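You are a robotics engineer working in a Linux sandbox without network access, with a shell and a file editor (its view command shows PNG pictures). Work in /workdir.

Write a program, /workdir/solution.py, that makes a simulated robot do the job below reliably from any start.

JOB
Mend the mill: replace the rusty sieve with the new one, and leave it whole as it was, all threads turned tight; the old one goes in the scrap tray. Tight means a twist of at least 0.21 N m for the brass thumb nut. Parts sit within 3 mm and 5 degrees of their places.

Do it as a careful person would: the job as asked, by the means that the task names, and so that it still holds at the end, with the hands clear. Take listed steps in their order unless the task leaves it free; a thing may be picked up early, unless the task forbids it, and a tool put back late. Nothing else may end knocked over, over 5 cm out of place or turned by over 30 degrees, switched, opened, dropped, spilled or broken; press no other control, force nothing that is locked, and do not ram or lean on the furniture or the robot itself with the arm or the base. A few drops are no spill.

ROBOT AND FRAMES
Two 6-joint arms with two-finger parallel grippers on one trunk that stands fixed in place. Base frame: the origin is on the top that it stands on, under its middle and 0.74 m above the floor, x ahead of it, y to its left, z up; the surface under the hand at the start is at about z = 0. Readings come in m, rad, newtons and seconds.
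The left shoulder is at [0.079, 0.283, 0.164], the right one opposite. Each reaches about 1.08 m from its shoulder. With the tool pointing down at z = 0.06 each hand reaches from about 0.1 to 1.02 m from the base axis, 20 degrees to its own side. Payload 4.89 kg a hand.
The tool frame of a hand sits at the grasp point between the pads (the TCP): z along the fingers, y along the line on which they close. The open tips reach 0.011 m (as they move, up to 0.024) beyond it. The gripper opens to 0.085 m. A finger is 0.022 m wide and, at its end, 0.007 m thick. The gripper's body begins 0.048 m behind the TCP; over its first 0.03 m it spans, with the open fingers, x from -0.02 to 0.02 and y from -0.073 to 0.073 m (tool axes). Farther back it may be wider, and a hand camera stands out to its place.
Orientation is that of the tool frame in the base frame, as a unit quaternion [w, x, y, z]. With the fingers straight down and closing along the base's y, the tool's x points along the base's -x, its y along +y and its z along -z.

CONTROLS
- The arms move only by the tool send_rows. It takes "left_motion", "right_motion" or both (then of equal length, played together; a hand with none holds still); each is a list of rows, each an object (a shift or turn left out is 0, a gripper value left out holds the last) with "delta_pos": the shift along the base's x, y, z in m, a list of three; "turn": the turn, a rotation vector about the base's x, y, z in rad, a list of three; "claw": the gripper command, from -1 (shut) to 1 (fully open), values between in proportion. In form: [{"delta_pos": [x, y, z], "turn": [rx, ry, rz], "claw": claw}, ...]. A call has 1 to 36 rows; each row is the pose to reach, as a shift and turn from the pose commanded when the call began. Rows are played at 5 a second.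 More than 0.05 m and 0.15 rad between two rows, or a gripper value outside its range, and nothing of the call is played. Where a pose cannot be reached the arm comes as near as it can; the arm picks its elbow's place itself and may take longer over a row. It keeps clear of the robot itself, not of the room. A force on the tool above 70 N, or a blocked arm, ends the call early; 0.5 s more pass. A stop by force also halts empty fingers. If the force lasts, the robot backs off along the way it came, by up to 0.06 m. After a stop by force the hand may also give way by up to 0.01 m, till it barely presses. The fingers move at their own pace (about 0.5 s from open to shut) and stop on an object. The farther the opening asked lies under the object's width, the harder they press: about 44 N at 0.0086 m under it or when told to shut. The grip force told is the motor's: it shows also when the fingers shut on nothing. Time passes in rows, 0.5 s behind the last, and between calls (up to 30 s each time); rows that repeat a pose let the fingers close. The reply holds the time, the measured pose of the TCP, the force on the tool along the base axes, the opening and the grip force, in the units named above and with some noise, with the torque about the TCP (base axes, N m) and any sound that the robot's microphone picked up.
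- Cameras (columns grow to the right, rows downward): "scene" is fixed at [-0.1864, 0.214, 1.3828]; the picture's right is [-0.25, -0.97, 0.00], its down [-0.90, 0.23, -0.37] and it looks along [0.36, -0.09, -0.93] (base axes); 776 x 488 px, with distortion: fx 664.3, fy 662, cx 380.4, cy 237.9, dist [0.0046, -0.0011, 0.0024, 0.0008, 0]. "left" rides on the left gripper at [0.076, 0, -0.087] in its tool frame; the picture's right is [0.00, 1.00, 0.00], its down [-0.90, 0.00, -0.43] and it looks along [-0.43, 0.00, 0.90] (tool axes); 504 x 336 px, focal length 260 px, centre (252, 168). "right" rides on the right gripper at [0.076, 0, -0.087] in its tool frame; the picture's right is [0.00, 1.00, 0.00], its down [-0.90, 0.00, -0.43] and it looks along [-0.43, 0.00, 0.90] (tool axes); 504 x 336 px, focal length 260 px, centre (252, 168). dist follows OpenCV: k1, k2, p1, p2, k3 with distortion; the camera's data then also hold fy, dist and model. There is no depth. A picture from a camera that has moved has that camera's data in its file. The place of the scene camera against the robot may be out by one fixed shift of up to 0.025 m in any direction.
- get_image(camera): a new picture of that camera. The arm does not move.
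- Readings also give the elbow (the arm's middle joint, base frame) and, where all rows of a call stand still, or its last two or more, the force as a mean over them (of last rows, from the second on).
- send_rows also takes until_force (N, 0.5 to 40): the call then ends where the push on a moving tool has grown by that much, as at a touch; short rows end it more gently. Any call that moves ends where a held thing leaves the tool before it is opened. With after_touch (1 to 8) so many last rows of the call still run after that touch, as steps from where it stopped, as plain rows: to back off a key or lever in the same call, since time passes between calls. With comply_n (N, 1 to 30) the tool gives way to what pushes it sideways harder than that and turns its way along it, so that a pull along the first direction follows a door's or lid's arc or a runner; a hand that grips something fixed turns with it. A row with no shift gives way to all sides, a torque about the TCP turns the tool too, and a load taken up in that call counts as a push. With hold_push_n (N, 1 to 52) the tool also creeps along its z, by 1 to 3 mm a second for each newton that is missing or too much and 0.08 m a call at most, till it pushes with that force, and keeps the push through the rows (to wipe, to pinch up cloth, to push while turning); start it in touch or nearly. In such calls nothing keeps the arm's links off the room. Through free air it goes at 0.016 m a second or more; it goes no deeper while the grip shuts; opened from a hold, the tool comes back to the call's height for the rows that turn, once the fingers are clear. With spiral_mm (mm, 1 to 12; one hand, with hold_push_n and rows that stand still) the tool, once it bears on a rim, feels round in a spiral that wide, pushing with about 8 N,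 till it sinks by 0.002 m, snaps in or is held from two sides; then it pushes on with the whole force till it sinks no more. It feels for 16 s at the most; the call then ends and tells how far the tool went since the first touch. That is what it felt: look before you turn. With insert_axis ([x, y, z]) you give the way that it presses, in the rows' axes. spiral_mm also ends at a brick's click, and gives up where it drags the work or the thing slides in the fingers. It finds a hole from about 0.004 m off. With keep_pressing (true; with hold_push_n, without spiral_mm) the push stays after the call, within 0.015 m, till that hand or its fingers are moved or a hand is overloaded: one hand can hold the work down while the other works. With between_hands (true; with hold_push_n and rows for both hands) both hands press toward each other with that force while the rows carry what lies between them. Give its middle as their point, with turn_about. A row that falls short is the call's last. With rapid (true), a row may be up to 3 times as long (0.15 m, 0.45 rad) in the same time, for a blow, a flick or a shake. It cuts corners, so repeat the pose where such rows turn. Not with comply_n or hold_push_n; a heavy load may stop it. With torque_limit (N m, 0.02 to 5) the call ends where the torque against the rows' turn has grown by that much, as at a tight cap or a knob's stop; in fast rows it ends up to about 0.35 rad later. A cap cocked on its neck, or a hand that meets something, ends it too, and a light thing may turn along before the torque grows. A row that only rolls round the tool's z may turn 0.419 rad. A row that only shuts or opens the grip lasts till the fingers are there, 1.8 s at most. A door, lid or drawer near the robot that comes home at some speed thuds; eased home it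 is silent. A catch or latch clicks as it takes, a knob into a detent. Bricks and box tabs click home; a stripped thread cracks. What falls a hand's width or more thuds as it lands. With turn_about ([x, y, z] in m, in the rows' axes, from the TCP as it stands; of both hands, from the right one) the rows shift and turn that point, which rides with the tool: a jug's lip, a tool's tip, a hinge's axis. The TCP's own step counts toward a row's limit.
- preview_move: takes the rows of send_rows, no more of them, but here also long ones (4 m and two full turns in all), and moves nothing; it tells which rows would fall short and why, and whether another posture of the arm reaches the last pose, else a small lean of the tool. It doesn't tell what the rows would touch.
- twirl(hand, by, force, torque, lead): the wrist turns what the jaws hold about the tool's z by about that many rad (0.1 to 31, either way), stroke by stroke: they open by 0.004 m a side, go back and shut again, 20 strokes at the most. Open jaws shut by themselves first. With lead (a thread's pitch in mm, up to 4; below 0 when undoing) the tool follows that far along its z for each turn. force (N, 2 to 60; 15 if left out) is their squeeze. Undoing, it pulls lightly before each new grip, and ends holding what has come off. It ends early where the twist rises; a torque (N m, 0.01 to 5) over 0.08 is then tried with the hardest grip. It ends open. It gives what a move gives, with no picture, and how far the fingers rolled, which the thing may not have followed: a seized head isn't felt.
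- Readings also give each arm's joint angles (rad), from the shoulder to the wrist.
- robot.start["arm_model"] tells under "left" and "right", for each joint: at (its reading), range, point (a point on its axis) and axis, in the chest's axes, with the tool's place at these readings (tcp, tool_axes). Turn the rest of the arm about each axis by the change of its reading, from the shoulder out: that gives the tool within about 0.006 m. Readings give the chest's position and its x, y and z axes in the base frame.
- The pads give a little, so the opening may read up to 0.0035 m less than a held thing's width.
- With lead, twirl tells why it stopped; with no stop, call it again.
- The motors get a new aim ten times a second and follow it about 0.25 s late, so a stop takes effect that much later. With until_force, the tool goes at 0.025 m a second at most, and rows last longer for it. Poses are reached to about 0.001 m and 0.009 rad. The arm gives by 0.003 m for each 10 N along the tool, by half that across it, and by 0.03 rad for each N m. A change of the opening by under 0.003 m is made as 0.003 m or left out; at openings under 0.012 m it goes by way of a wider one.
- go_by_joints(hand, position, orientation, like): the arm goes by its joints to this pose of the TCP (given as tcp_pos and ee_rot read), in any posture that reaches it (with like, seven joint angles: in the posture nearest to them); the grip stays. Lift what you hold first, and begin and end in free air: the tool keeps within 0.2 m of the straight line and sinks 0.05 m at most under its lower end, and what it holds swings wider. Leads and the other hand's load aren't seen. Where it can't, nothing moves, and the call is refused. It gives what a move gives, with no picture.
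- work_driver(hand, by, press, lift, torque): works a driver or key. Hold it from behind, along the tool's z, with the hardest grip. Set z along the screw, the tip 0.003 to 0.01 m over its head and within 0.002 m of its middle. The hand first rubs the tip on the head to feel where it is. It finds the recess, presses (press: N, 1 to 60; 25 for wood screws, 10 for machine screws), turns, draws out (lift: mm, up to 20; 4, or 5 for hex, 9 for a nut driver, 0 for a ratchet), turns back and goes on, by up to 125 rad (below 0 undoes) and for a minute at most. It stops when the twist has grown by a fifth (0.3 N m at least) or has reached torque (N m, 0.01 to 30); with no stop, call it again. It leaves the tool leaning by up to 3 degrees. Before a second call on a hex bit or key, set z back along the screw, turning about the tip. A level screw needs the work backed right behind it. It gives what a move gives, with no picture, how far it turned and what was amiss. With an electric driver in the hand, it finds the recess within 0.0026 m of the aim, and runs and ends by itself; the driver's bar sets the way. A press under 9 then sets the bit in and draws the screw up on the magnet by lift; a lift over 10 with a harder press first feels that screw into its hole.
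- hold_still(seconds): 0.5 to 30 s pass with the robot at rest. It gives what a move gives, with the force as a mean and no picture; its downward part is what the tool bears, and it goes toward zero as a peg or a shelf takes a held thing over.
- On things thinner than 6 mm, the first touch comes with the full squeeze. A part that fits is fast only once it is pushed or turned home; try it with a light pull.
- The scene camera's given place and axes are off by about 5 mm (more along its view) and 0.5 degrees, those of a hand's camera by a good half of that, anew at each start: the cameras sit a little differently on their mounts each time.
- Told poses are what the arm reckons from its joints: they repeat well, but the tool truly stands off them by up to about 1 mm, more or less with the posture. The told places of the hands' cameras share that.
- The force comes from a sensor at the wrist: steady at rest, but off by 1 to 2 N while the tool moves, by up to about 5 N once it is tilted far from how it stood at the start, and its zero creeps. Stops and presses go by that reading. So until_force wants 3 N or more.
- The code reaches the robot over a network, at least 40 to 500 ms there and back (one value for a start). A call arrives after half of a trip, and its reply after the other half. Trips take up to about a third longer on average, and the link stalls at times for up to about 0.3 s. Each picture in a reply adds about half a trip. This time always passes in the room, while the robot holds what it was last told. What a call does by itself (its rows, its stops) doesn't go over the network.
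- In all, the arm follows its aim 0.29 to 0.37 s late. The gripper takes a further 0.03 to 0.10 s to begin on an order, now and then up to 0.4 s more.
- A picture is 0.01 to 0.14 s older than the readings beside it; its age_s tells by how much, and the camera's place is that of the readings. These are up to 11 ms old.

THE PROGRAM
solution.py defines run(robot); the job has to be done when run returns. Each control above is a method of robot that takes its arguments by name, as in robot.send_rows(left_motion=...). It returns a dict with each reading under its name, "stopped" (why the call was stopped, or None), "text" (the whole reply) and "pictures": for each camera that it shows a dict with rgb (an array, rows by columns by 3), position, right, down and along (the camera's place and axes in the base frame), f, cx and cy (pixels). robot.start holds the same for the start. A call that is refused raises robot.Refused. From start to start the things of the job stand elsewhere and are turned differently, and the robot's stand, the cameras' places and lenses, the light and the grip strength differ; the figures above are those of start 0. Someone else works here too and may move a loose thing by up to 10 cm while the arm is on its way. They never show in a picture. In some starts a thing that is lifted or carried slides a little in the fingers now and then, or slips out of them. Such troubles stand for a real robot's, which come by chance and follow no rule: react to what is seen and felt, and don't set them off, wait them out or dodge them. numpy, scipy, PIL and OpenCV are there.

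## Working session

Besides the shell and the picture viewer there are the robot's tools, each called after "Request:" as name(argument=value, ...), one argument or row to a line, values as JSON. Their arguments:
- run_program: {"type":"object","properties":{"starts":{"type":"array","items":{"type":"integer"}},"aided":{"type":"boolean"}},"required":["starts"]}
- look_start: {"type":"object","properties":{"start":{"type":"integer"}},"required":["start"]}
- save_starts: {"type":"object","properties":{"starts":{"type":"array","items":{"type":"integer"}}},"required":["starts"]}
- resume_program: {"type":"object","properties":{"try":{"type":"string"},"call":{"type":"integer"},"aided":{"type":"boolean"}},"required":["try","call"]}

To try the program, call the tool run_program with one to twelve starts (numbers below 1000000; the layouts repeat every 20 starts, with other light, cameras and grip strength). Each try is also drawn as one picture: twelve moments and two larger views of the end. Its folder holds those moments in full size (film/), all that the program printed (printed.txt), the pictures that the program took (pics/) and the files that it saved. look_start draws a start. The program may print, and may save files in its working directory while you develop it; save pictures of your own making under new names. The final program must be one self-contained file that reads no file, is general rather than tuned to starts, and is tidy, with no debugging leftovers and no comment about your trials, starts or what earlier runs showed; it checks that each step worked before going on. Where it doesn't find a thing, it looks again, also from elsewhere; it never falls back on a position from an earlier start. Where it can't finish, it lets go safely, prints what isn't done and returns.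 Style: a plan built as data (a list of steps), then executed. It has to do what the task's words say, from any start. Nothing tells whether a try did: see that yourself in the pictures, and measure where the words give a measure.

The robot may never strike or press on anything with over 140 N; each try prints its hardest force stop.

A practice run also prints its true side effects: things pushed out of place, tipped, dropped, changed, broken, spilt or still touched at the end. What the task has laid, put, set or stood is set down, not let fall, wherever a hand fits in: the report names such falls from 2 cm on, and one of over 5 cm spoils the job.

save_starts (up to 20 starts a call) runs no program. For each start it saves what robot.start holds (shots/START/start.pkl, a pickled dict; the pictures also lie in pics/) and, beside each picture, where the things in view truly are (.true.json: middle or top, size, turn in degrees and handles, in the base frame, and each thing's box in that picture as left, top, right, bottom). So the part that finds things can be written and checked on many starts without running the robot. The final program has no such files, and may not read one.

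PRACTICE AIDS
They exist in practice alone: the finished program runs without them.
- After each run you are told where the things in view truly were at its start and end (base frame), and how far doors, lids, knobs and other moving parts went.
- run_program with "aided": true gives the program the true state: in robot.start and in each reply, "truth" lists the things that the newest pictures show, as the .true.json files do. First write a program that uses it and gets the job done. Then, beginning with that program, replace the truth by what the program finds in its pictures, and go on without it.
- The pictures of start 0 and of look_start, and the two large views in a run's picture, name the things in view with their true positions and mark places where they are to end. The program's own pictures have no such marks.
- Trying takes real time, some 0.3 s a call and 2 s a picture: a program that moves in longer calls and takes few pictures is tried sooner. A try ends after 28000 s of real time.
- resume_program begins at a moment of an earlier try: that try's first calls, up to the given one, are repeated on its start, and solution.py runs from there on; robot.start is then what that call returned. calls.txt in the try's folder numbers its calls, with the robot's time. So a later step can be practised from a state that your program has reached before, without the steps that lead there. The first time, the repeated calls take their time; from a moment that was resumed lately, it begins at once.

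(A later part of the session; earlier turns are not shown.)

```bash
cd /workdir && cat src/30_vision.py src/40_arm.py
```

```text
# ---------------------------------------------------------------- seeing


def ramp(value, low, high):
    return np.clip((value - low) / (high - low), 0, 1)


# How much a pixel has a colour, from the logarithms of red over green and of green over blue.
COLOURS = {
    'brass': lambda rg, gb: ramp(gb - 0.6 * rg, 0.32, 0.46),
    'rust': lambda rg, gb: ramp(rg - 0.4 * gb, 0.16, 0.26) * ramp(rg - gb, 0.55, 0.40),
    'red': lambda rg, gb: ramp(rg - gb, 0.35, 0.60),
    'white': lambda rg, gb: ramp(np.hypot(rg, gb), 0.26, 0.14),
    'blue': lambda rg, gb: ramp(gb, -0.10, -0.25),
}


def finger_boxes(width):
    """The fingers and their links as boxes (low corner, high corner) in the tool frame."""
    inner = width / 2
    tip = np.interp(width, [0.02, 0.04, 0.06, 0.085], [0.0235, 0.022, 0.0185, 0.0105])
    elbow = np.interp(width, [0.02, 0.04, 0.085], [0.066, 0.069, 0.074])
    boxes = np.array([((-0.011, inner, tip - 0.038), (0.011, inner + 0.007, tip)),
                      ((-0.007, inner, tip - 0.038), (0.007, inner + 0.014, tip - 0.014)),
                      ((-0.014, inner, tip - 0.052), (0.014, inner + 0.029, tip - 0.036)),
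                      ((-0.018, inner / 2, tip - 0.072), (0.018, (inner + 0.031 + elbow) / 2, tip - 0.052)),
                      ((-0.018, inner / 2, tip - 0.104), (0.018, elbow, tip - 0.072))])
    return np.vstack([boxes, np.sort(boxes * [1, -1, 1], axis=1)])


def corners_of(box):
    return np.array(list(product(*box.T)))


def past_bowl(mill, eye, points):
    """Whether the bowl leaves the points in sight of an eye above its rim."""
    height = points[..., 2]
    share = (RIM_Z - height) / np.maximum(eye[2] - height, 1e-6)
    through_mouth = level_distance(points + (eye - points) * share[..., None], mill.p) < RIM_RADIUS
    inside = level_distance(points, mill.p) < np.interp(height, *BOWL_WALL, left=0)
    return (height > RIM_Z - 0.002) | (eye[2] < RIM_Z + 0.02) | (through_mouth == inside)


def told_camera(picture):
    return Pose(picture['position'], np.column_stack([picture[axis] for axis in ('right', 'down', 'along')]))


class View:
    """A picture of a hand camera, with its edges and its colours. mount corrects the camera's told place."""

    def __init__(self, picture, tool, width, mount, mill=None):
        self.told = told_camera(picture)
        self.camera = self.told @ Pose().nudged(mount)
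        self.focal, self.centre = picture['f'], np.array([picture['cx'], picture['cy']]) - 0.5
        self.mill = mill
        tone = np.log(cv2.GaussianBlur(picture['rgb'].astype(np.float32), (0, 0), 0.7) + 20)
        red, green, blue = np.moveaxis(tone, -1, 0)
        self.colour = {name: rule(red - green, green - blue) for name, rule in COLOURS.items()}
        bands = np.dstack([(red + green + blue) / 3, red - green, green - blue])
        dx, dy = (cv2.Scharr(bands, -1, *order, scale=1 / 32) for order in ((1, 0), (0, 1)))
        xx, xy, yy = self.tensor = (dx * dx).sum(2), (dx * dy).sum(2), (dy * dy).sum(2)
        self.grain = np.dstack([xx - yy, 2 * xy]) / (xx + yy + 0.025 ** 2)[..., None]
        self.clear = np.pad(np.ones(np.subtract(red.shape, 6), np.uint8), 3)
        for box in finger_boxes(width):
            self.mask(tool(corners_of(box)))

    def mask(self, points):
        """Leave out what the body with these points hides."""
        if self.camera.inverse(points)[:, 2].min() > 0.005:
            hull = cv2.convexHull(self.project(points).astype(np.int32))
            cv2.fillConvexPoly(self.clear, hull, 0)
            cv2.polylines(self.clear, [hull], True, 0, 5)

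    def project(self, points):
        local = self.camera.inverse(points)
        return self.centre + self.focal * local[..., :2] / np.maximum(local[..., 2:], 0.005)

    def read(self, image, pixels):
        height, width = self.clear.shape
        columns, rows = np.moveaxis(np.rint(pixels).astype(int), -1, 0)
        return image[np.clip(rows, 0, height - 1), np.clip(columns, 0, width - 1)]

    def sees(self, points):
        """Whether points are in the picture, neither masked nor hidden by the wall of the bowl."""
        seen = self.read(self.clear, self.project(points)) > 0
        return seen if self.mill is None else seen & past_bowl(self.mill, self.camera.p, points)

    def tint(self, colour, points):
        """How much of the colour the points show, and whether they are seen."""
        seen = self.sees(points)
        return self.read(self.colour[colour], self.project(points)) * seen, seen

    def normals(self, points, tangents):
        along = unit(self.project(points + 1e-4 * tangents) - self.project(points))
        return np.stack([-along[..., 1], along[..., 0]], -1)

    def outline(self, shape, pose):
        points, tangents = shape.outline(pose.inverse(self.camera.p))
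        return pose(points), tangents @ pose.r.T

    def evidence(self, shape, poses, blur):
        """For each of the poses: edge agreement, share of the outline in sight, and the same two for its colour."""
        eyes = np.einsum('ni,nij->nj', self.camera.p - poses.p, poses.r) - shape.middle
        points, tangents = shape.sketches[(eyes @ SIDES.T).argmax(1)].swapaxes(0, 1)
        points, tangents = poses(points), tangents @ poses.r.swapaxes(1, 2)
        nx, ny = np.moveaxis(self.normals(points, tangents), -1, 0)
        seen = self.sees(points)
        grain = self.read(cv2.GaussianBlur(self.grain, (0, 0), blur), self.project(points))
        edges = (grain[..., 0] * (nx * nx - ny * ny) + grain[..., 1] * 2 * nx * ny) * seen
        return [values.mean(1) for values in (edges, seen, *self.tint(shape.colour, poses(shape.patch)))]

    def nearest_edges(self, pixels, normals, reach):
        """Along each normal: the distance to the best edge within reach, and how sure that edge is."""
        steps = np.arange(-reach - 0.5, reach + 0.6, 0.5)
        probes = pixels[:, None] + steps[:, None] * normals[:, None]
        xx, xy, yy = (map_coordinates(part, [probes[..., 1], probes[..., 0]], order=1) for part in self.tensor)
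        nx, ny = normals[:, :1], normals[:, 1:]
        across = np.maximum(xx * nx * nx + 2 * xy * nx * ny + yy * ny * ny, 0)
        slope, aligned = np.sqrt(across), ramp(across / (xx + yy + 0.012 ** 2), 0.5, 0.9)
        before, here, after = slope[:, :-2], slope[:, 1:-1], slope[:, 2:]
        merit = np.sqrt(here) * aligned[:, 1:-1] * ((here > before) & (here >= after))
        merit = merit * np.exp(-0.5 * (steps[1:-1] / reach) ** 2)
        pick = np.arange(len(pixels)), merit.argmax(1)
        bend = np.maximum(2 * here[pick] - before[pick] - after[pick], 1e-6)
        distance = steps[1:-1][pick[1]] + 0.25 * np.clip((after[pick] - before[pick]) / bend, -1, 1)
        return distance, aligned[:, 1:-1][pick] * (merit[pick] > 0)


def snap(scene, doubt, reaches=(4, 3, 2, 2)):
    """Fit numbers, each with its doubt, so that outlines fall on edges. scene(numbers) yields (view, shape, pose)."""
    doubt = np.array(doubt, float)
    scaled = np.zeros(len(doubt))
    for reach in reaches:
        matches = []
        for view, shape, pose in scene(scaled * doubt):
            points, tangents = view.outline(shape, pose)
            pixels, normals = view.project(points), view.normals(points, tangents)
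            distance, sure = view.nearest_edges(pixels, normals, reach)
            matches.append((pose.inverse(points), pixels + distance[:, None] * normals, normals,
                            np.sqrt(sure) * view.sees(points)))

        def misfit(numbers):
            gaps = np.concatenate([weight * np.sum((view.project(pose(own)) - goal) * normals, 1)
                                   for (view, _, pose), (own, goal, normals, weight)
                                   in zip(scene(numbers * doubt), matches)])
            soft = reach / 3
            return np.r_[np.sign(gaps) * soft * np.sqrt(np.log1p((gaps / soft) ** 2)), 1.5 * numbers]

        scaled = least_squares(misfit, scaled, method='lm', max_nfev=12 * (len(doubt) + 1)).x
    return scaled * doubt


def merits(shape, views, poses, blur=0.3):
    """How well the pictures bear out the shape at each of the poses, by its edges and by its colour."""
    edges, seen, tint, shown = np.hstack([sum(np.array(view.evidence(shape, poses[first:first + 2000], blur))
                                              for view in views) for first in range(0, len(poses.p), 2000)])
    least = 0.5 * len(views)
    return edges / np.maximum(seen, least) + 0.25 / max(blur, 1) * tint / np.maximum(shown, least)


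@dataclass(order=True)
class Match:
    pose: Pose = field(compare=False)
    merit: float


def refine(shape, views, poses, doubt):
    """The best fit from poses that are nearly right. doubt holds that in the three shifts and three turns."""
    free = np.flatnonzero(doubt)
    fits = []
    for pose in poses:
        def moved(numbers):
            return pose.nudged(np.eye(6)[:, free] @ numbers, shape.middle * UP)

        fits.append(moved(snap(lambda numbers: [(view, shape, moved(numbers)) for view in views],
                               np.array(doubt)[free])))
    merit = merits(shape, views, Pose.stack(fits))
    return Match(fits[merit.argmax()], merit.max())


def search(shape, views, pose, half, yaws=(0,), height_doubt=0.0):
    """The best match of the shape when it is shifted within half of the pose and turned about the vertical."""
    distance = min(np.linalg.norm(view.camera.p - pose.p) for view in views)
    shifts = lattice(half, max(0.0015, 2.5 * distance / views[0].focal))
    poses = Pose(np.tile(pose.p + shifts, (len(yaws), 1)), np.repeat(turn(UP, yaws) @ pose.r, len(shifts), 0))
    best = np.argsort(-merits(shape, views, poses, blur=1.0))[:3]
    return refine(shape, views, poses[best], [0.003, 0.003, height_doubt, 0, 0, 0.05 * shape.yaw_shows])


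def plausibility(shape, views, poses, blur=0.3):
    """The merits of the poses, less for those that reach into the ground or out through the wall of the bowl."""
    body, mill = poses(shape.body[::7]), views[0].mill
    radius, height = level_distance(body, mill.p), body[..., 2]
    on_board = (np.abs(body[..., :2] - mill.p[:2] - BOARD_MIDDLE) < BOARD_HALF).all(-1)
    beyond = ((radius - np.interp(height, *BOWL_WALL)) * (height > BOWL_WALL[0][0]) * (height < RIM_Z)).max(1)
    in_bowl = (radius.mean(1) < 0.075) & (np.abs(height.mean(1) - 0.07) < 0.025)
    depths = np.array([(BOARD_Z * on_board - height).max(1), beyond * in_bowl])
    return merits(shape, views, poses, blur) - 30 * np.maximum(depths - 0.0015, 0).sum(0)


def hunt(shape, views, centre, half, chance):
    """The best match of the shape in any attitude: random poses on its colour, the best of which are improved."""
    cells = centre + lattice(half, 0.004)
    tint, seen = sum(np.array(view.tint(shape.colour, cells), float) for view in views)
    odds = (tint / np.maximum(seen, 2)) ** 6 + 1e-9
    count = 24000
    turns = Rotation.random(count, chance).as_matrix()
    turns[::4] = turn(UP, chance.uniform(0, 360, count // 4))
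    anchors = np.einsum('nij,nj->ni', turns, chance.choice(shape.patch, count))
    poses = Pose(chance.choice(cells, count, p=odds / odds.sum()) - anchors, turns)
    for keep, blur, stride in ((240, 3.0, 0.006), (160, 3.0, 0.005), (80, 2.0, 0.004), (40, 2.0, 0.003),
                               (20, 1.0, 0.002), (10, 1.0, 0.001)):
        poses = poses[np.argsort(-plausibility(shape, views, poses, blur))[:keep]]
        brood = poses[np.repeat(np.arange(keep), 30)]
        change = chance.normal(size=(keep * 30, 6)) * stride * np.repeat([0.5, 2 / shape.size], 3)
        change[::30] = 0
        brood = brood.nudged(change, chance.choice(shape.body, keep * 30))
        poses = brood[np.arange(keep) * 30 + plausibility(shape, views, brood, blur).reshape(keep, 30).argmax(1)]
    fits = Pose.stack([refine(shape, views, [pose], [0.003] * 3 + [0.1] * 3).pose for pose in poses])
    merit = plausibility(shape, views, fits)
    return Match(fits[merit.argmax()], merit.max())
# ---------------------------------------------------------------- the arms

SAFE_Z = 0.215      # with the TCP this high, the hand is clear of all things of the job
STANDOFF = 0.04     # the last stretch to a grip runs along the fingers
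WRIST_RADIUS = 0.065

# The palm, the body of the gripper, its plug, its camera and the wrist, as boxes in the tool frame.
HAND_BOXES = np.array([((-0.020, -0.038, -0.078), (0.020, 0.038, -0.048)),
                       ((-0.030, -0.038, -0.100), (0.030, 0.038, -0.078)),
                       ((-0.038, -0.038, -0.200), (0.038, 0.038, -0.100)),
                       ((-0.055, -0.018, -0.122), (-0.030, 0.018, -0.085)),
                       ((0.030, -0.015, -0.135), (0.098, 0.015, -0.084)),
                       ((-0.060, -0.060, -0.320), (0.060, 0.060, -0.200))])


def hand_gap(tools, width, cloud, floor=-np.inf):
    """The least distance that the hand, at any of the tool poses, keeps from the cloud and the floor."""
    boxes = np.vstack([finger_boxes(width), HAND_BOXES])
    local = tools.inverse(cloud).reshape(-1, 3)
    local = local[np.abs(local[:, :2]).max(1) < 0.13]
    gaps = [np.linalg.norm(np.maximum(np.maximum(low - local, local - high), 0), axis=1).min(initial=0.03)
            for low, high in boxes]
    return min(*gaps, tools(np.vstack([corners_of(box) for box in boxes]))[..., 2].min() - floor)


class Trouble(Exception):
    """Something did not go as it should. The step may be tried again."""


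class Dropped(Trouble):
    """The part has left the fingers."""


@dataclass
class Load:
    shape: Shape
    grip: Grip
    pose: Pose      # in the tool frame


class Arm:
    """One arm: its last readings, the pose that it was told to take, and its moves."""

    def __init__(self, robot, side):
        self.robot, self.side, self.sign = robot, side, 1 if side == 'left' else -1
        self.read(robot.start)
        self.aim = self.pose
        self.eye = self.pose.inverse @ told_camera(robot.start['pictures'][side])
        self.mount = np.zeros(6)
        self.load = None
        self.base = np.array(robot.start['arm_model'][side]['point'][0])
        self.middle_yaw = -30 * self.sign
        self.home = Pose((0.42, 0.42 * self.sign, 0.36), DOWNWARD)

    def read(self, reply):
        w, *vector = reply[f'{self.side}_ee_rot']
        self.pose = Pose(reply[f'{self.side}_tcp_pos'], Rotation.from_quat([*vector, w]).as_matrix())
        self.width = reply[f'{self.side}_width']
        self.force = np.array(reply[f'{self.side}_contact_force'])
        self.wrist = -self.sign * reply[f'{self.side}_joint angles'][6]

    def yaw_of(self, tools):
        """The hand's turn about the vertical, counted the way round that the wrist can go."""
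        r = tools.r @ DOWNWARD
        yaw = bearing((r[..., 0, 0] + r[..., 1, 1], r[..., 1, 0] - r[..., 0, 1]))
        return self.middle_yaw + wrap(yaw - self.middle_yaw)

    def wrist_joints(self, tools):
        """The middles of the three joints of the wrist."""
        along = tools.r[..., 2]
        last = tools.p - 0.242 * along
        aside = np.degrees(np.arcsin(0.134 / np.maximum(level_distance(last, self.base), 0.134)))
        axis = polar(1, bearing((last - self.base).T) + self.sign * aside + 90)
        middle = last - 0.100 * unit(np.cross(along, axis))
        return np.array([middle + 0.127 * self.sign * axis, middle, last])

    def strain(self, tools):
        """How awkward the tool poses are for this arm."""
        lean, twist = 180 - tools.tilt, np.abs(self.yaw_of(tools) - self.middle_yaw)
        nearest, _, lowest = self.wrist_joints(tools).min(0).T
        cost = ((np.maximum(lean - 30, 0) / 30) ** 2 + 0.3 * (twist / 150) ** 2 - 2 * self.sign * tools.p[..., 1]
                + 20 * np.maximum(0.08 - nearest, 0))
        return np.where((lean > 70) | (twist > 150) | (lowest < BOARD_Z + WRIST_RADIUS), np.inf, cost)

    def route(self, start, goal, step, sweep=8):
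        """Poses that lead from start to goal, at most step and sweep degrees apart."""
        yaws = np.array([self.yaw_of(start), self.yaw_of(goal)])
        leans = rotation_vector(turn(UP, -yaws) @ np.array([start.r, goal.r]) @ DOWNWARD)
        angle = np.ptp(yaws) + np.degrees(np.linalg.norm(leans[1] - leans[0]))
        count = int(np.ceil(max(np.linalg.norm(goal.p - start.p) / step, angle / sweep, 1)))
        shares = np.linspace([1, 0], [0, 1], count + 1)[1:]
        return list(Pose(shares @ [start.p, goal.p], turn(UP, shares @ yaws) @ rotation(shares @ leans) @ DOWNWARD))

    def rows(self, poses):
        rows, last = [], np.zeros(3)
        for pose in poses:
            short = rotation_vector(pose.r @ self.aim.r.T)
            last = min(short, short - 2 * np.pi * unit(short), key=lambda vector: np.linalg.norm(vector - last))
            rows.append({'delta_pos': (pose.p - self.aim.p).tolist(), 'turn': last.tolist()})
        return rows

    def reaches(self, waypoints):
        legs = zip([self.aim, *waypoints], waypoints)
        rows = self.rows([pose for start, goal in legs for pose in self.route(start, goal, 0.3, 45)])
        try:
            return 'every row is in reach' in self.robot.preview_move(**{f'{self.side}_motion': rows})['text']
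        except self.robot.Refused:
            return False

    def send(self, poses, width=None, **options):
        """Play the poses as one call. Tells whether the last one was reached."""
        claw = {} if width is None else {'claw': float(np.clip(2 * width / 0.085 - 1, -1, 1))}
        reply = self.robot.send_rows(**{f'{self.side}_motion': [row | claw for row in self.rows(poses)]}, **options)
        self.read(reply)
        miss = self.pose.inverse @ poses[-1]
        arrived = not (reply['stopped'] or 'hold_push_n' in options or np.linalg.norm(miss.p) > 0.008
                       or np.linalg.norm(rotation_vector(miss.r)) > 0.1)
        self.aim = poses[-1] if arrived else self.pose
        if self.load and ('left the tool' in (reply['stopped'] or '') or not self.grips(self.load.grip)):
            raise Dropped(f'the {self.load.shape.name} slipped out of the fingers')
        return arrived

    def grips(self, grip):
        return grip.thickness - 0.0055 < self.width < grip.thickness + 0.005

    def move(self, goal, step=0.04, width=None, **options):
        """Go straight to the goal. Tells whether it was reached."""
        poses = self.route(self.aim, goal, step) + [goal]
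        return all(self.send(poses[first:first + 36], width, **options) for first in range(0, len(poses), 36))

    def go(self, goal, step=0.04, width=None, **options):
        if not self.move(goal, step, width, **options):
            raise Trouble(f'the {self.side} hand was held up on its way')

    def rise(self):
        if self.aim.z < SAFE_Z - 0.002:
            self.move(self.aim.at_height(SAFE_Z), 0.03)

    def travel(self, goal, width=None):
        """Up to the safe height, across, and warily down to the goal."""
        self.rise()
        self.go(goal.at_height(max(goal.z, SAFE_Z)), width=width)
        if goal.z < SAFE_Z:
            self.go(goal, 0.01, until_force=6)

    @property
    def parked(self):
        return np.linalg.norm(self.aim.p - self.home.p) < 0.02

    def park(self):
        if not self.parked:
            self.travel(self.home)

    def trim(self, goal):
        """Take out what the arm misses the goal by."""
        if level_distance(self.pose.p, goal.p) > 0.0005:
            self.aim = Pose(self.pose.p, goal.r)
            self.go(goal, 0.01)

    def sink(self, z):
        """Lower the load along the post till the TCP is at z, feeling round for the hole where it bears on a rim."""
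        for attempt in range(9):
            before = self.pose.z
            self.move(self.aim.at_height(z - 0.007), 0.003, until_force=6 if attempt else 3.5)
            note(f'sink above seat {(self.pose.z - z) * 1000:.1f}')  #DEV
            if self.pose.z < z + 0.0045:
                return True
            if self.pose.z > before - 0.001:
                self.send([self.aim] * 5, hold_push_n=5, spiral_mm=4, insert_axis=[0, 0, -1])
                if self.pose.z > before - 0.003:
                    break
        return False

    def jaws(self, width):
        self.send([self.aim], width)

    def roll(self, angle, pace=0.4, advance=0.0, **options):
        """Turn about the fingers' axis by angle (rad, clockwise from above) while advancing along it."""
        shares = np.linspace(0, 1, 2 + int(abs(angle) / pace))[1:]
        return self.send([self.aim @ Pose(advance * share * UP, rotation(angle * share * UP)) for share in shares],
                         **options)

    def twirl(self, **options):
        reply = self.robot.twirl(hand=self.side, **options)
        self.read(reply)
        self.aim = self.pose
        return reply['text']

    def looking_at(self, point, distance, yaw, lean):
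        """The tool pose that shows the point in the middle of the camera's picture."""
        axes = pointing_down(self.middle_yaw - self.sign * yaw, lean)
        return Pose(point - axes @ self.eye(distance * UP), axes)
```

```bash
cd /workdir && cat src/50_room.py && sed -n 1,330p src/60_job.py
```

```text
# ---------------------------------------------------------------- the work place

# Keep-out face beyond the mill, where the leaflet stands, and the patch of board kept for loose parts.
BEYOND = lattice((0, 0.36, 0.135), 0.015) @ np.array([X, Y, UP + 0.37 * X]) + (0.30, 0, 0.135)
SPOTS = lattice((0.06, 0.26, 0), 0.02) + (0.10, 0, BOARD_Z)


class Room:
    """Where the things are believed to be, and the grips and ways that have room among them."""

    def __init__(self):
        self.places = {}
        self.origin = None

    @property
    def mill(self):
        return self.places[MILL]

    def cloud(self, without=None):
        bodies = [pose(shape.body) for shape, pose in self.places.items() if shape is not without]
        return np.vstack([self.origin + BEYOND, *bodies])

    def on_post(self, pose):
        return level_distance(pose.p, self.mill.p) < 0.005 and pose.tilt < 8 and pose.z > 0.04

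    def assembly(self):
        return [shape for shape, pose in self.places.items() if shape is MILL or self.on_post(pose)]

    def shift_mill(self, point):
        """Put the mill, with all that is on its post, on the vertical through the point."""
        shift = (point - self.mill.p) * (1, 1, 0)
        for shape in self.assembly():
            self.places[shape] += shift

    def in_bowl(self, shape, pose):
        middle = pose(shape.middle)
        return level_distance(middle, self.mill.p) < RIM_RADIUS and middle[2] > 0.045

    def in_tray(self, points):
        return np.abs(self.places[TRAY].inverse(points)[..., :2]).max() < 0.075

    def floor(self, point):
        """The height of the board, or of the tray's floor, under the point."""
        return TRAY_FLOOR_Z if self.in_tray(point) else BOARD_Z

    def stood(self, shape, pose):
        """The pose made exactly upright on what bears it, or None if the part isn't standing so."""
        if self.on_post(pose):
            heights = [np.clip(pose.z, shape.seat, shape.seat + THREAD_LENGTH * (shape is NUT))]
        else:
            heights = [self.floor(pose.p), 0.0]
        for z in heights:
            if np.radians(pose.tilt) * shape.radius < 0.005 and abs(pose.z - z) < 0.004:
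                return upright(pose.at_height(z).p, pose.yaw)
        return None

    def clearance(self, shape, points):
        """How far the points are from all things but the part, as seen from above."""
        return cKDTree(self.cloud(shape)[:, :2]).query(points[..., :2])[0]

    def free_spots(self, shape, count=3):
        """Spots on the board for the part: roomy, near, and rather not on the side of the mill's handle."""
        spots = self.origin + SPOTS
        room = self.clearance(shape, spots) - shape.radius
        merit = (np.minimum(room, 0.05) - 0.05 * level_distance(spots, self.places[shape].p)
                 - 0.03 * (SPOTS[:, 1] * self.mill.r[1, 0] > -0.01))
        chosen = []
        for spot in spots[np.argsort(-merit)]:
            if len(chosen) < count and all(level_distance(spot, other) > 0.05 for other in chosen):
                chosen.append(spot)
        return chosen

    def grip_room(self, arm, shape, grip, pose, tool):
        """The gap that the arm keeps from other things on its way to or from the tool pose at a part."""
        standoff, body, others = tool.backed(STANDOFF), pose(shape.body), self.cloud(shape)
        floor = 0.0005 + (self.floor(tool.p) if body[:, 2].min() > BOARD_Z / 2 else 0.0)
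        near = Pose.stack([tool, tool.backed(STANDOFF / 2)])
        rises = np.arange(0, max(SAFE_Z - standoff.z, 0.01), 0.03)
        far = Pose.stack([standoff + rise * UP for rise in rises])
        gap = np.inf
        for tools in (near, far):
            gap = min(gap, hand_gap(tools, grip.opening, others))
            if gap <= 0 or hand_gap(tools, grip.opening, body, floor) < 0.0005:
                return 0.0
        held = Pose.stack([pose @ grip.tool])
        if hand_gap(held, grip.thickness + 0.002, body) < 0.0005:
            return 0.0
        return min(gap, np.linalg.norm(others - arm.wrist_joints(tool)[:2, None], axis=2).min() - WRIST_RADIUS)

    def way(self, arm, load, start, rest):
        """Tool poses that take the load from the tool pose start to above its rest: (way out, pose above), or None."""
        shape, end = load.shape, rest @ load.pose.inverse
        body, others = load.pose(shape.body), self.cloud(load.shape)
        tree = cKDTree(others)

        def lifted(tool, level):
            return tool + max(level - tool(body)[:, 2].min(), 0.001) * UP

        def crowding(*corners):
            tools = Pose.stack([pose for a, b in zip(corners, corners[1:]) for pose in arm.route(a, b, 0.006)])
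            points = tools(body[::2])
            gaps = np.r_[tree.query(points, distance_upper_bound=0.007)[0].ravel(),
                         points[..., 2].min() - BOARD_Z + 0.007, hand_gap(tools[::3], load.grip.thickness, others)]
            return np.maximum(0.006 - gaps, 0).sum()

        if not self.on_post(rest) and crowding(end + 0.008 * UP, end + 0.06 * UP) > 0:
            return None
        over_post = self.in_bowl(shape, start @ load.pose) or self.on_post(rest)
        for level in np.array([0.05, 0.09, 0.13, POST_TOP + 0.008, 0.19, 0.22])[3 * over_post:]:
            exits = [[lifted(start, level)]]
            if not self.on_post(start @ load.pose) and crowding(start, *exits[0]) > 0:
                for rise, shift, degrees in product((0.006, 0.03), (0.02, 0.05), range(0, 360, 45)):
                    aside = start + polar(shift, degrees, rise)
                    exits.append([start + rise * UP, aside, lifted(aside, level)])
            out = min(exits, key=lambda poses: crowding(start, *poses) + 0.002 * len(poses))
            if crowding(out[-1], lifted(end, level)) == 0:
                return out, lifted(end, level)
        return None

# ---------------------------------------------------------------- the job

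LOOKS = [(-30, 25), (-135, 0), (-15, 0), (105, 0)]      # yaw from the middle of the wrist's range, and lean
SLANTS = [(yaw, -25) for yaw in (0, 120, -120, 60, -60, 150, -150, 90, -90, 30, -30)]
LOOKOUTS = [(0.30, 0.0), (0.35, -0.25), (0.35, 0.25), (0.55, 0.0)]
SURE = 0.45             # the least merit of a match that is believed
FOUND = 0.55            # the same for a lost part, which may lie anywhere and any way up
WRIST_SWING = 2.6       # rad to either side in a stroke on the nut
NUT_TORQUE = 0.33       # N m, well over the 0.21 that count as tight


class Job:
    def __init__(self, robot):
        self.robot, self.room = robot, Room()
        self.places = self.room.places
        self.left, self.right = self.arms = Arm(robot, 'left'), Arm(robot, 'right')
        self.holder = None          # the arm that holds the mill by its handle
        self.lost = set()           # things that have to be looked for
        self.brought = {}           # for each part, the goal at which it was last set down and seen
        self.nut_engaged = False    # whether the nut has been started on its thread again
        self.crank_yaw = None
        self.setbacks = 0           # troubles in the present step
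        self.chance = np.random.default_rng(0)

    # -------- looking

    def arm_for(self, point):
        return self.left if point[1] > self.room.mill.p[1] + 0.03 and self.holder is not self.left else self.right

    def use(self, arm):
        for other in self.arms:
            if other not in (arm, self.holder):
                other.park()

    def view(self, arm):
        picture = self.robot.get_image(camera=arm.side)['pictures'][arm.side]
        return View(picture, arm.pose, arm.width, arm.mount, self.places.get(MILL))

    def look(self, arm, pose):
        self.use(arm)
        arm.travel(pose, width=0.085)
        return self.view(arm)

    def look_round(self, arm, point, distance, looks=LOOKS):
        """Pictures of the point from those sides that show it, each from as near to distance as there is room."""
        self.use(arm)
        cloud = self.room.cloud()
        for look in looks:
            poses = (arm.looking_at(point, distance + extra, *look) for extra in np.arange(0, 0.2, 0.03))
            pose = next((pose for pose in poses if hand_gap(
                Pose.stack([pose + rise * UP for rise in (0, 0.04, 0.08)]), 0.085, cloud, BOARD_Z) > 0.02), None)
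            if (pose and past_bowl(self.room.mill, pose(arm.eye.p), point)
                    and arm.reaches([pose.at_height(max(pose.z, SAFE_Z)), pose])):
                yield self.look(arm, pose)

    def screen(self, view, shape):
        """Mask those pieces of other things that may hide the part or be taken for it."""
        for other, pose in self.places.items():
            for points in other.screens if other is not shape and other not in self.lost else ():
                view.mask(pose(points))
        return view

    def find_mill(self):
        for x, y in LOOKOUTS:
            arm, point = self.left if y > 0 else self.right, np.array([x, y, 0])
            view = self.look(arm, arm.looking_at(point, 0.48, *LOOKS[0]))
            match = search(MILL, [view], Pose(point), (0.15, 0.24, 0))
            note('mill', MILL, match)  #DEV
            if match.merit < SURE:
                continue
            if MILL not in self.places:
                self.places[MILL], self.room.origin = match.pose, match.pose.p
            elif level_distance(match.pose.p, self.room.mill.p) > 0.008:
                self.room.shift_mill(match.pose.p)
                self.sight_handle([view])
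            return
        raise Trouble('the mill was not found')

    def calibrate(self, side):
        """Find how the hand's camera truly sits, from pictures of the mill taken from all round."""
        arm = getattr(self, side)
        views = list(self.look_round(arm, self.room.mill(0.145 * UP), 0.182))
        if len(views) < 3:
            raise Trouble('the mill can not be looked at from all round')
        mill = search(MILL, views, self.room.mill, (0.012, 0.012, 0)).pose

        def scene(numbers):
            for view in views:
                view.camera = view.told @ Pose().nudged(numbers[:6])
            pose = mill + [*numbers[6:], 0]
            return [(view, shape, pose + shape.seat * UP) for view in views for shape in (MILL, NUT)]

        numbers = snap(scene, [0.003, 0.003, 0.004, 0.005, 0.005, 0.005, 0.003, 0.003], (12, 8, 5, 4, 3, 2, 2))
        mill = scene(numbers)[0][2]
        crank = search(CRANK, views, mill + CRANK.seat * UP, (0, 0, 0), yaws=range(0, 360, 2))
        note(f'calib {np.round(numbers * 1000, 1)}', MILL, Match(mill, merits(MILL, views, Pose.stack([mill]))[0]))  #DEV
        note('calib', CRANK, crank)  #DEV
        if min(merits(MILL, views, Pose.stack([mill]))[0], crank.merit) < SURE:
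            raise Trouble('the pictures of the mill do not agree')
        arm.mount, self.crank_yaw = numbers[:6], crank.pose.yaw
        self.places.update({MILL: mill, CRANK: crank.pose})
        for shape in (NUT, OLD_SIEVE):
            self.places[shape] = Pose(mill(shape.seat * UP))

    def sight_handle(self, views):
        """Turn the model of the mill so that its x points to the red handle. Tells whether that was seen."""
        degrees = np.arange(0, 360, 0.25)
        points = self.room.mill.p + polar(np.arange(0.14, 0.19, 0.005)[:, None], degrees, HANDLE_Z)
        red = np.max([view.tint('red', points)[0] for view in views], 0).mean(0)
        weights = np.maximum(red - red.max() / 2, 0) * (np.abs(wrap(degrees - degrees[red.argmax()])) < 15)
        if red.max() > 0.6:
            self.places[MILL] = upright(self.room.mill.p, bearing(weights @ polar(1, degrees)))
        note(f'handle {red.max():.2f}', MILL, Match(self.places[MILL], 0))  #DEV
        return red.max() > 0.6

    def sight_tray(self, view, centre, half):
        rough = search(TRAY, [view], Pose([*centre[:2], TRAY_FLOOR_Z]), half, yaws=range(0, 90, 15))
        match = search(TRAY, [view], rough.pose, (0.012, 0.012, 0), yaws=range(-12, 13, 3))
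        note('tray', TRAY, match)  #DEV
        if match.merit > SURE:
            self.places[TRAY] = match.pose
        return match.merit > SURE

    def survey(self):
        """Find the mill's handle, the tray and the new sieve."""
        views = []
        for view in self.look_round(self.left, self.room.origin + (0.03, 0, RIM_Z), 0.385):
            views.append(view)
            if TRAY not in self.places:
                self.sight_tray(view, self.room.origin, (0.15, 0.33, 0))
            if self.sight_handle(views) and TRAY in self.places:
                break
        else:
            raise Trouble('the tray or the handle of the mill was not found')
        match = search(NEW_SIEVE, views, Pose(self.room.origin + BOARD_Z * UP), (0.2, 0.33, 0))
        note('survey', NEW_SIEVE, match)  #DEV
        self.places[NEW_SIEVE] = match.pose
        if match.merit < SURE:
            self.lost.add(NEW_SIEVE)
            self.locate(NEW_SIEVE)

    def confirm(self, arm, shape, needed=True):
        """Check the part's place in a new picture, if it shows there, and better it."""
        view, pose = self.view(arm), self.places[shape]
        if not self.room.on_post(pose):
            self.screen(view, shape)
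        if view.sees(view.outline(shape, pose)[0]).mean() < 0.35:
            note('confirm: hidden')  #DEV
            return
        if pose.tilt < 0.1:
            match = search(shape, [view], pose, (0.012, 0.012, 0), range(-24, 25, 4) if shape.yaw_shows else (0,))
        else:
            match = refine(shape, [view], [pose], [0.001] * 3 + [0.015] * 3)
        note('confirm', shape, match)  #DEV
        if match.merit > SURE:
            if self.room.on_post(pose):
                self.room.shift_mill(match.pose.p)
            self.places[shape] = match.pose
        elif needed and (pose.tilt < 0.1 or match.merit < 0.6 * SURE):
            self.lost.add(shape)
            raise Trouble(f'the {shape.name} is not where it was expected')

    def glimpses(self, shape, point, distance):
        looks = self.look_round(self.arm_for(point), point, distance, LOOKS + SLANTS)
        return [self.screen(view, shape) for view in islice(looks, 4)]

    def seek(self, shape, point):
        """Hunt for the part round the point, from afar and then from near by. Tells whether it was found."""
        views = self.glimpses(shape, point, 0.27)
        if len(views) < 2:
            return False
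        match = hunt(shape, views, np.array([*point[:2], 0.08]), (0.18, 0.18, 0.08), self.chance)
        note('hunt far', shape, match)  #DEV
        if match.merit < SURE:
            return False
        self.places[shape], middle, reach = match.pose, match.pose(shape.middle), 0.012 + 0.6 * shape.size
        views += self.glimpses(shape, middle, 0.12 + reach)
        match = max(hunt(shape, views, middle, (reach,) * 3, self.chance) for _ in range(2))
        note('hunt near', shape, match)  #DEV
        stood = self.room.stood(shape, match.pose)
        self.places[shape] = search(shape, views, stood, (0, 0, 0)).pose if stood else match.pose
        return match.merit > FOUND

    def locate(self, shape):
        """Look for a lost part: where it was last, then in the mill, all over the board, and under the mill."""
        if shape not in self.lost:
            return
        mill = self.room.mill
        points = [np.array([*self.places[shape](shape.middle)[:2], RIM_Z]), mill(RIM_Z * UP),
                  *(self.room.origin + (0.08, y, RIM_Z) for y in (-0.2, 0.2)),
                  *mill(polar(0.06, np.array([60, 180, 300]), 0.02))]
        if level_distance(points[0], points[1]) < 0.06:
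            del points[1]
        self.places[shape] = self.places[shape].at_height(0.0)
        if not any(self.seek(shape, point) for point in points):
            raise Trouble(f'the {shape.name} was not found')
        self.lost.remove(shape)

    # -------- goals: each gives the poses in which a part may be put down

    def aside(self, shape):
        yaws = self.crank_yaw + ALL_ROUND
        return Pose.stack([upright(spot, yaw) for spot in self.room.free_spots(shape) for yaw in yaws])

    def tray(self, shape):
        centre = self.places[TRAY].p
        for view in self.look_round(self.arm_for(centre), centre, 0.38):
            if self.sight_tray(view, centre, (0.12, 0.12, 0)):
                return Pose.stack([upright(self.places[TRAY].p, yaw) for yaw in ALL_ROUND])
        raise Trouble('the scrap tray was not found')

    def post(self, shape):
        place = self.room.mill((shape.seat + THREAD_LENGTH * (shape is NUT)) * UP)
        return Pose.stack([upright(place, yaw) for yaw in ([self.crank_yaw] if shape is CRANK else ALL_ROUND)])

    # -------- choosing

    def options(self, shape, rests, holds):
        """The (arm, grip) holds, each with each of its rests, handiest first. Setbacks shuffle them somewhat."""
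        pose, options = self.places[shape], []
        for arm, grip in holds:
            take = pose @ grip.entry
            cost = 0.0 if arm.load else grip.cost + arm.strain(take) + 0.4 * arm.parked
            if cost < np.inf:
                places = rests(grip)
                leave = places @ grip.tool
                costs = (cost + arm.strain(leave) + np.abs(arm.yaw_of(leave) - arm.yaw_of(take)) / 900
                         + 2 * level_distance(places.p, pose.p)
                         + 0.3 * max(self.setbacks - 1, 0) * self.chance.random())
                options += [(costs[k], arm, grip, places, k) for k in np.flatnonzero(costs < np.inf)]
        return [option[1:] for option in sorted(options, key=lambda option: option[0])]

    def choose(self, shape, rests, holds):
        """The handiest (arm, grip, rest) for which there is room and reach, or None."""
        pose, options = self.places[shape], self.options(shape, rests, holds)

        def approach(arm, grip):
            standoff = (pose @ grip.entry).backed(STANDOFF)
            return [] if arm.load else [standoff.at_height(max(standoff.z, SAFE_Z)), standoff, pose @ grip.entry]

        @lru_cache(None)
        def fitted(grip, play):
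            return replace(grip, play=play) if grip.entry is grip.tool else grip

        @lru_cache(None)
        def room(arm, grip):
            return np.inf if arm.load else self.room.grip_room(arm, shape, grip, pose, pose @ grip.entry)

        @lru_cache(None)
        def gets(arm, grip):
            self.use(arm)
            return arm.load or arm.reaches(approach(arm, grip))

        for margin, play in ((0.005, 0.018), (0.002, 0.018), (0.0005, 0.010)):
            takes = ((arm, fitted(grip, play), places[k]) for arm, grip, places, k in options
                     if room(arm, fitted(grip, play)) > margin and gets(arm, grip))
            moves = ((arm, grip, rest) for arm, grip, rest in islice(takes, 600)
                     if self.room.grip_room(arm, shape, grip, rest, rest @ grip.tool) > margin)
            for arm, grip, rest in islice(moves, 30):
                start, leave = pose @ grip.hoist @ grip.tool, rest @ grip.tool
                way = self.room.way(arm, Load(shape, grip, grip.tool.inverse), start, rest)
                if way and arm.reaches([*approach(arm, grip), *way[0], way[1], leave, leave.backed(STANDOFF)]):
                    note(f'choose {arm.side} margin {margin} thick {grip.thickness} cost {grip.cost:.2f} take {arm.yaw_of(start):.0f}/{180 - start.tilt:.0f} leave {arm.yaw_of(leave):.0f}/{180 - leave.tilt:.0f} exits {len(way[0])}', shape, Match(rest, 0))  #DEV
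                    return arm, grip, rest
        return None

    def choose_aside(self, shape, holds):
        """Choose a move to a free spot that leaves the part upright, or else as near to upright as may be.
        Left on its side, its top points away from the mill, where there is room to stand it up."""
        spots = self.aside(shape)
        for tilt in shape.rest_tilts:
            def rests(grip):
                tipped = Pose(r=turn(unit(np.cross(grip.tool.r[:, 2], -UP)), tilt))
                places = spots @ (tipped + [*-tipped(shape.middle * UP)[:2], -tipped(shape.body)[:, 2].min()])
                outward = places.r[:, 1, 2] * np.sign(places.p[:, 1] - self.room.mill.p[1])
                return places[outward > 0.6] if 80 < tilt < 150 else places

            choice = self.choose(shape, rests if tilt else lambda grip: spots, holds)
            if choice:
                return choice
        raise Trouble(f'there is no room to move the {shape.name}')

    # -------- handling

    def take(self, arm, shape, grip):
        def entry():
            return self.places[shape] @ grip.entry

        self.use(arm)
        for least_height in (SAFE_Z, 0.0):
            standoff = entry().backed(STANDOFF)
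            arm.travel(standoff.at_height(max(standoff.z, least_height)), grip.opening)
            self.confirm(arm, shape)
        arm.trim(entry().backed(STANDOFF))
        self.brought.pop(shape, None)
        self.lost.add(shape)
        if arm.move(entry(), 0.01, until_force=5):
            arm.trim(entry())
        if np.linalg.norm(arm.pose.p - entry().p) > 0.004:
            raise Trouble(f'the fingers did not get to the {shape.name}')
        if grip.entry is not grip.tool:
            self.places[shape] @= grip.hoist
            arm.go(self.places[shape] @ grip.tool, 0.004, until_force=6)
        arm.jaws(grip.squeeze)
        if not arm.grips(grip):
            raise Trouble(f'the fingers did not get the {shape.name}')
        self.lost.remove(shape)
        self.confirm(arm, shape, needed=False)
        arm.load = Load(shape, grip, arm.pose.inverse @ self.places[shape])

    def lift(self, arm, poses):
        """Draw the load out along the poses, yielding sideways where it binds."""
        shift, stops = np.zeros(3), 0
        for pose in poses:
            before = arm.force
            while not arm.move(pose + shift, 0.005, until_force=5):
                stops += 1
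                if stops > 6:
                    raise Trouble(f'the {arm.load.shape.name} is stuck')
                shift += np.clip(0.0003 * (arm.force - before), -0.002, 0.002) * (1, 1, 0)
                arm.move(Pose([*(pose.p + shift)[:2], arm.aim.z], pose.r), 0.005, until_force=5)

    def convey(self, arm, rest):
        """Take the load to above its rest."""
        way = self.room.way(arm, arm.load, arm.aim, rest)
        if not way:
            raise Trouble(f'there is no way for the {arm.load.shape.name}')
        self.lift(arm, way[0])
        arm.go(way[1], 0.03)
```

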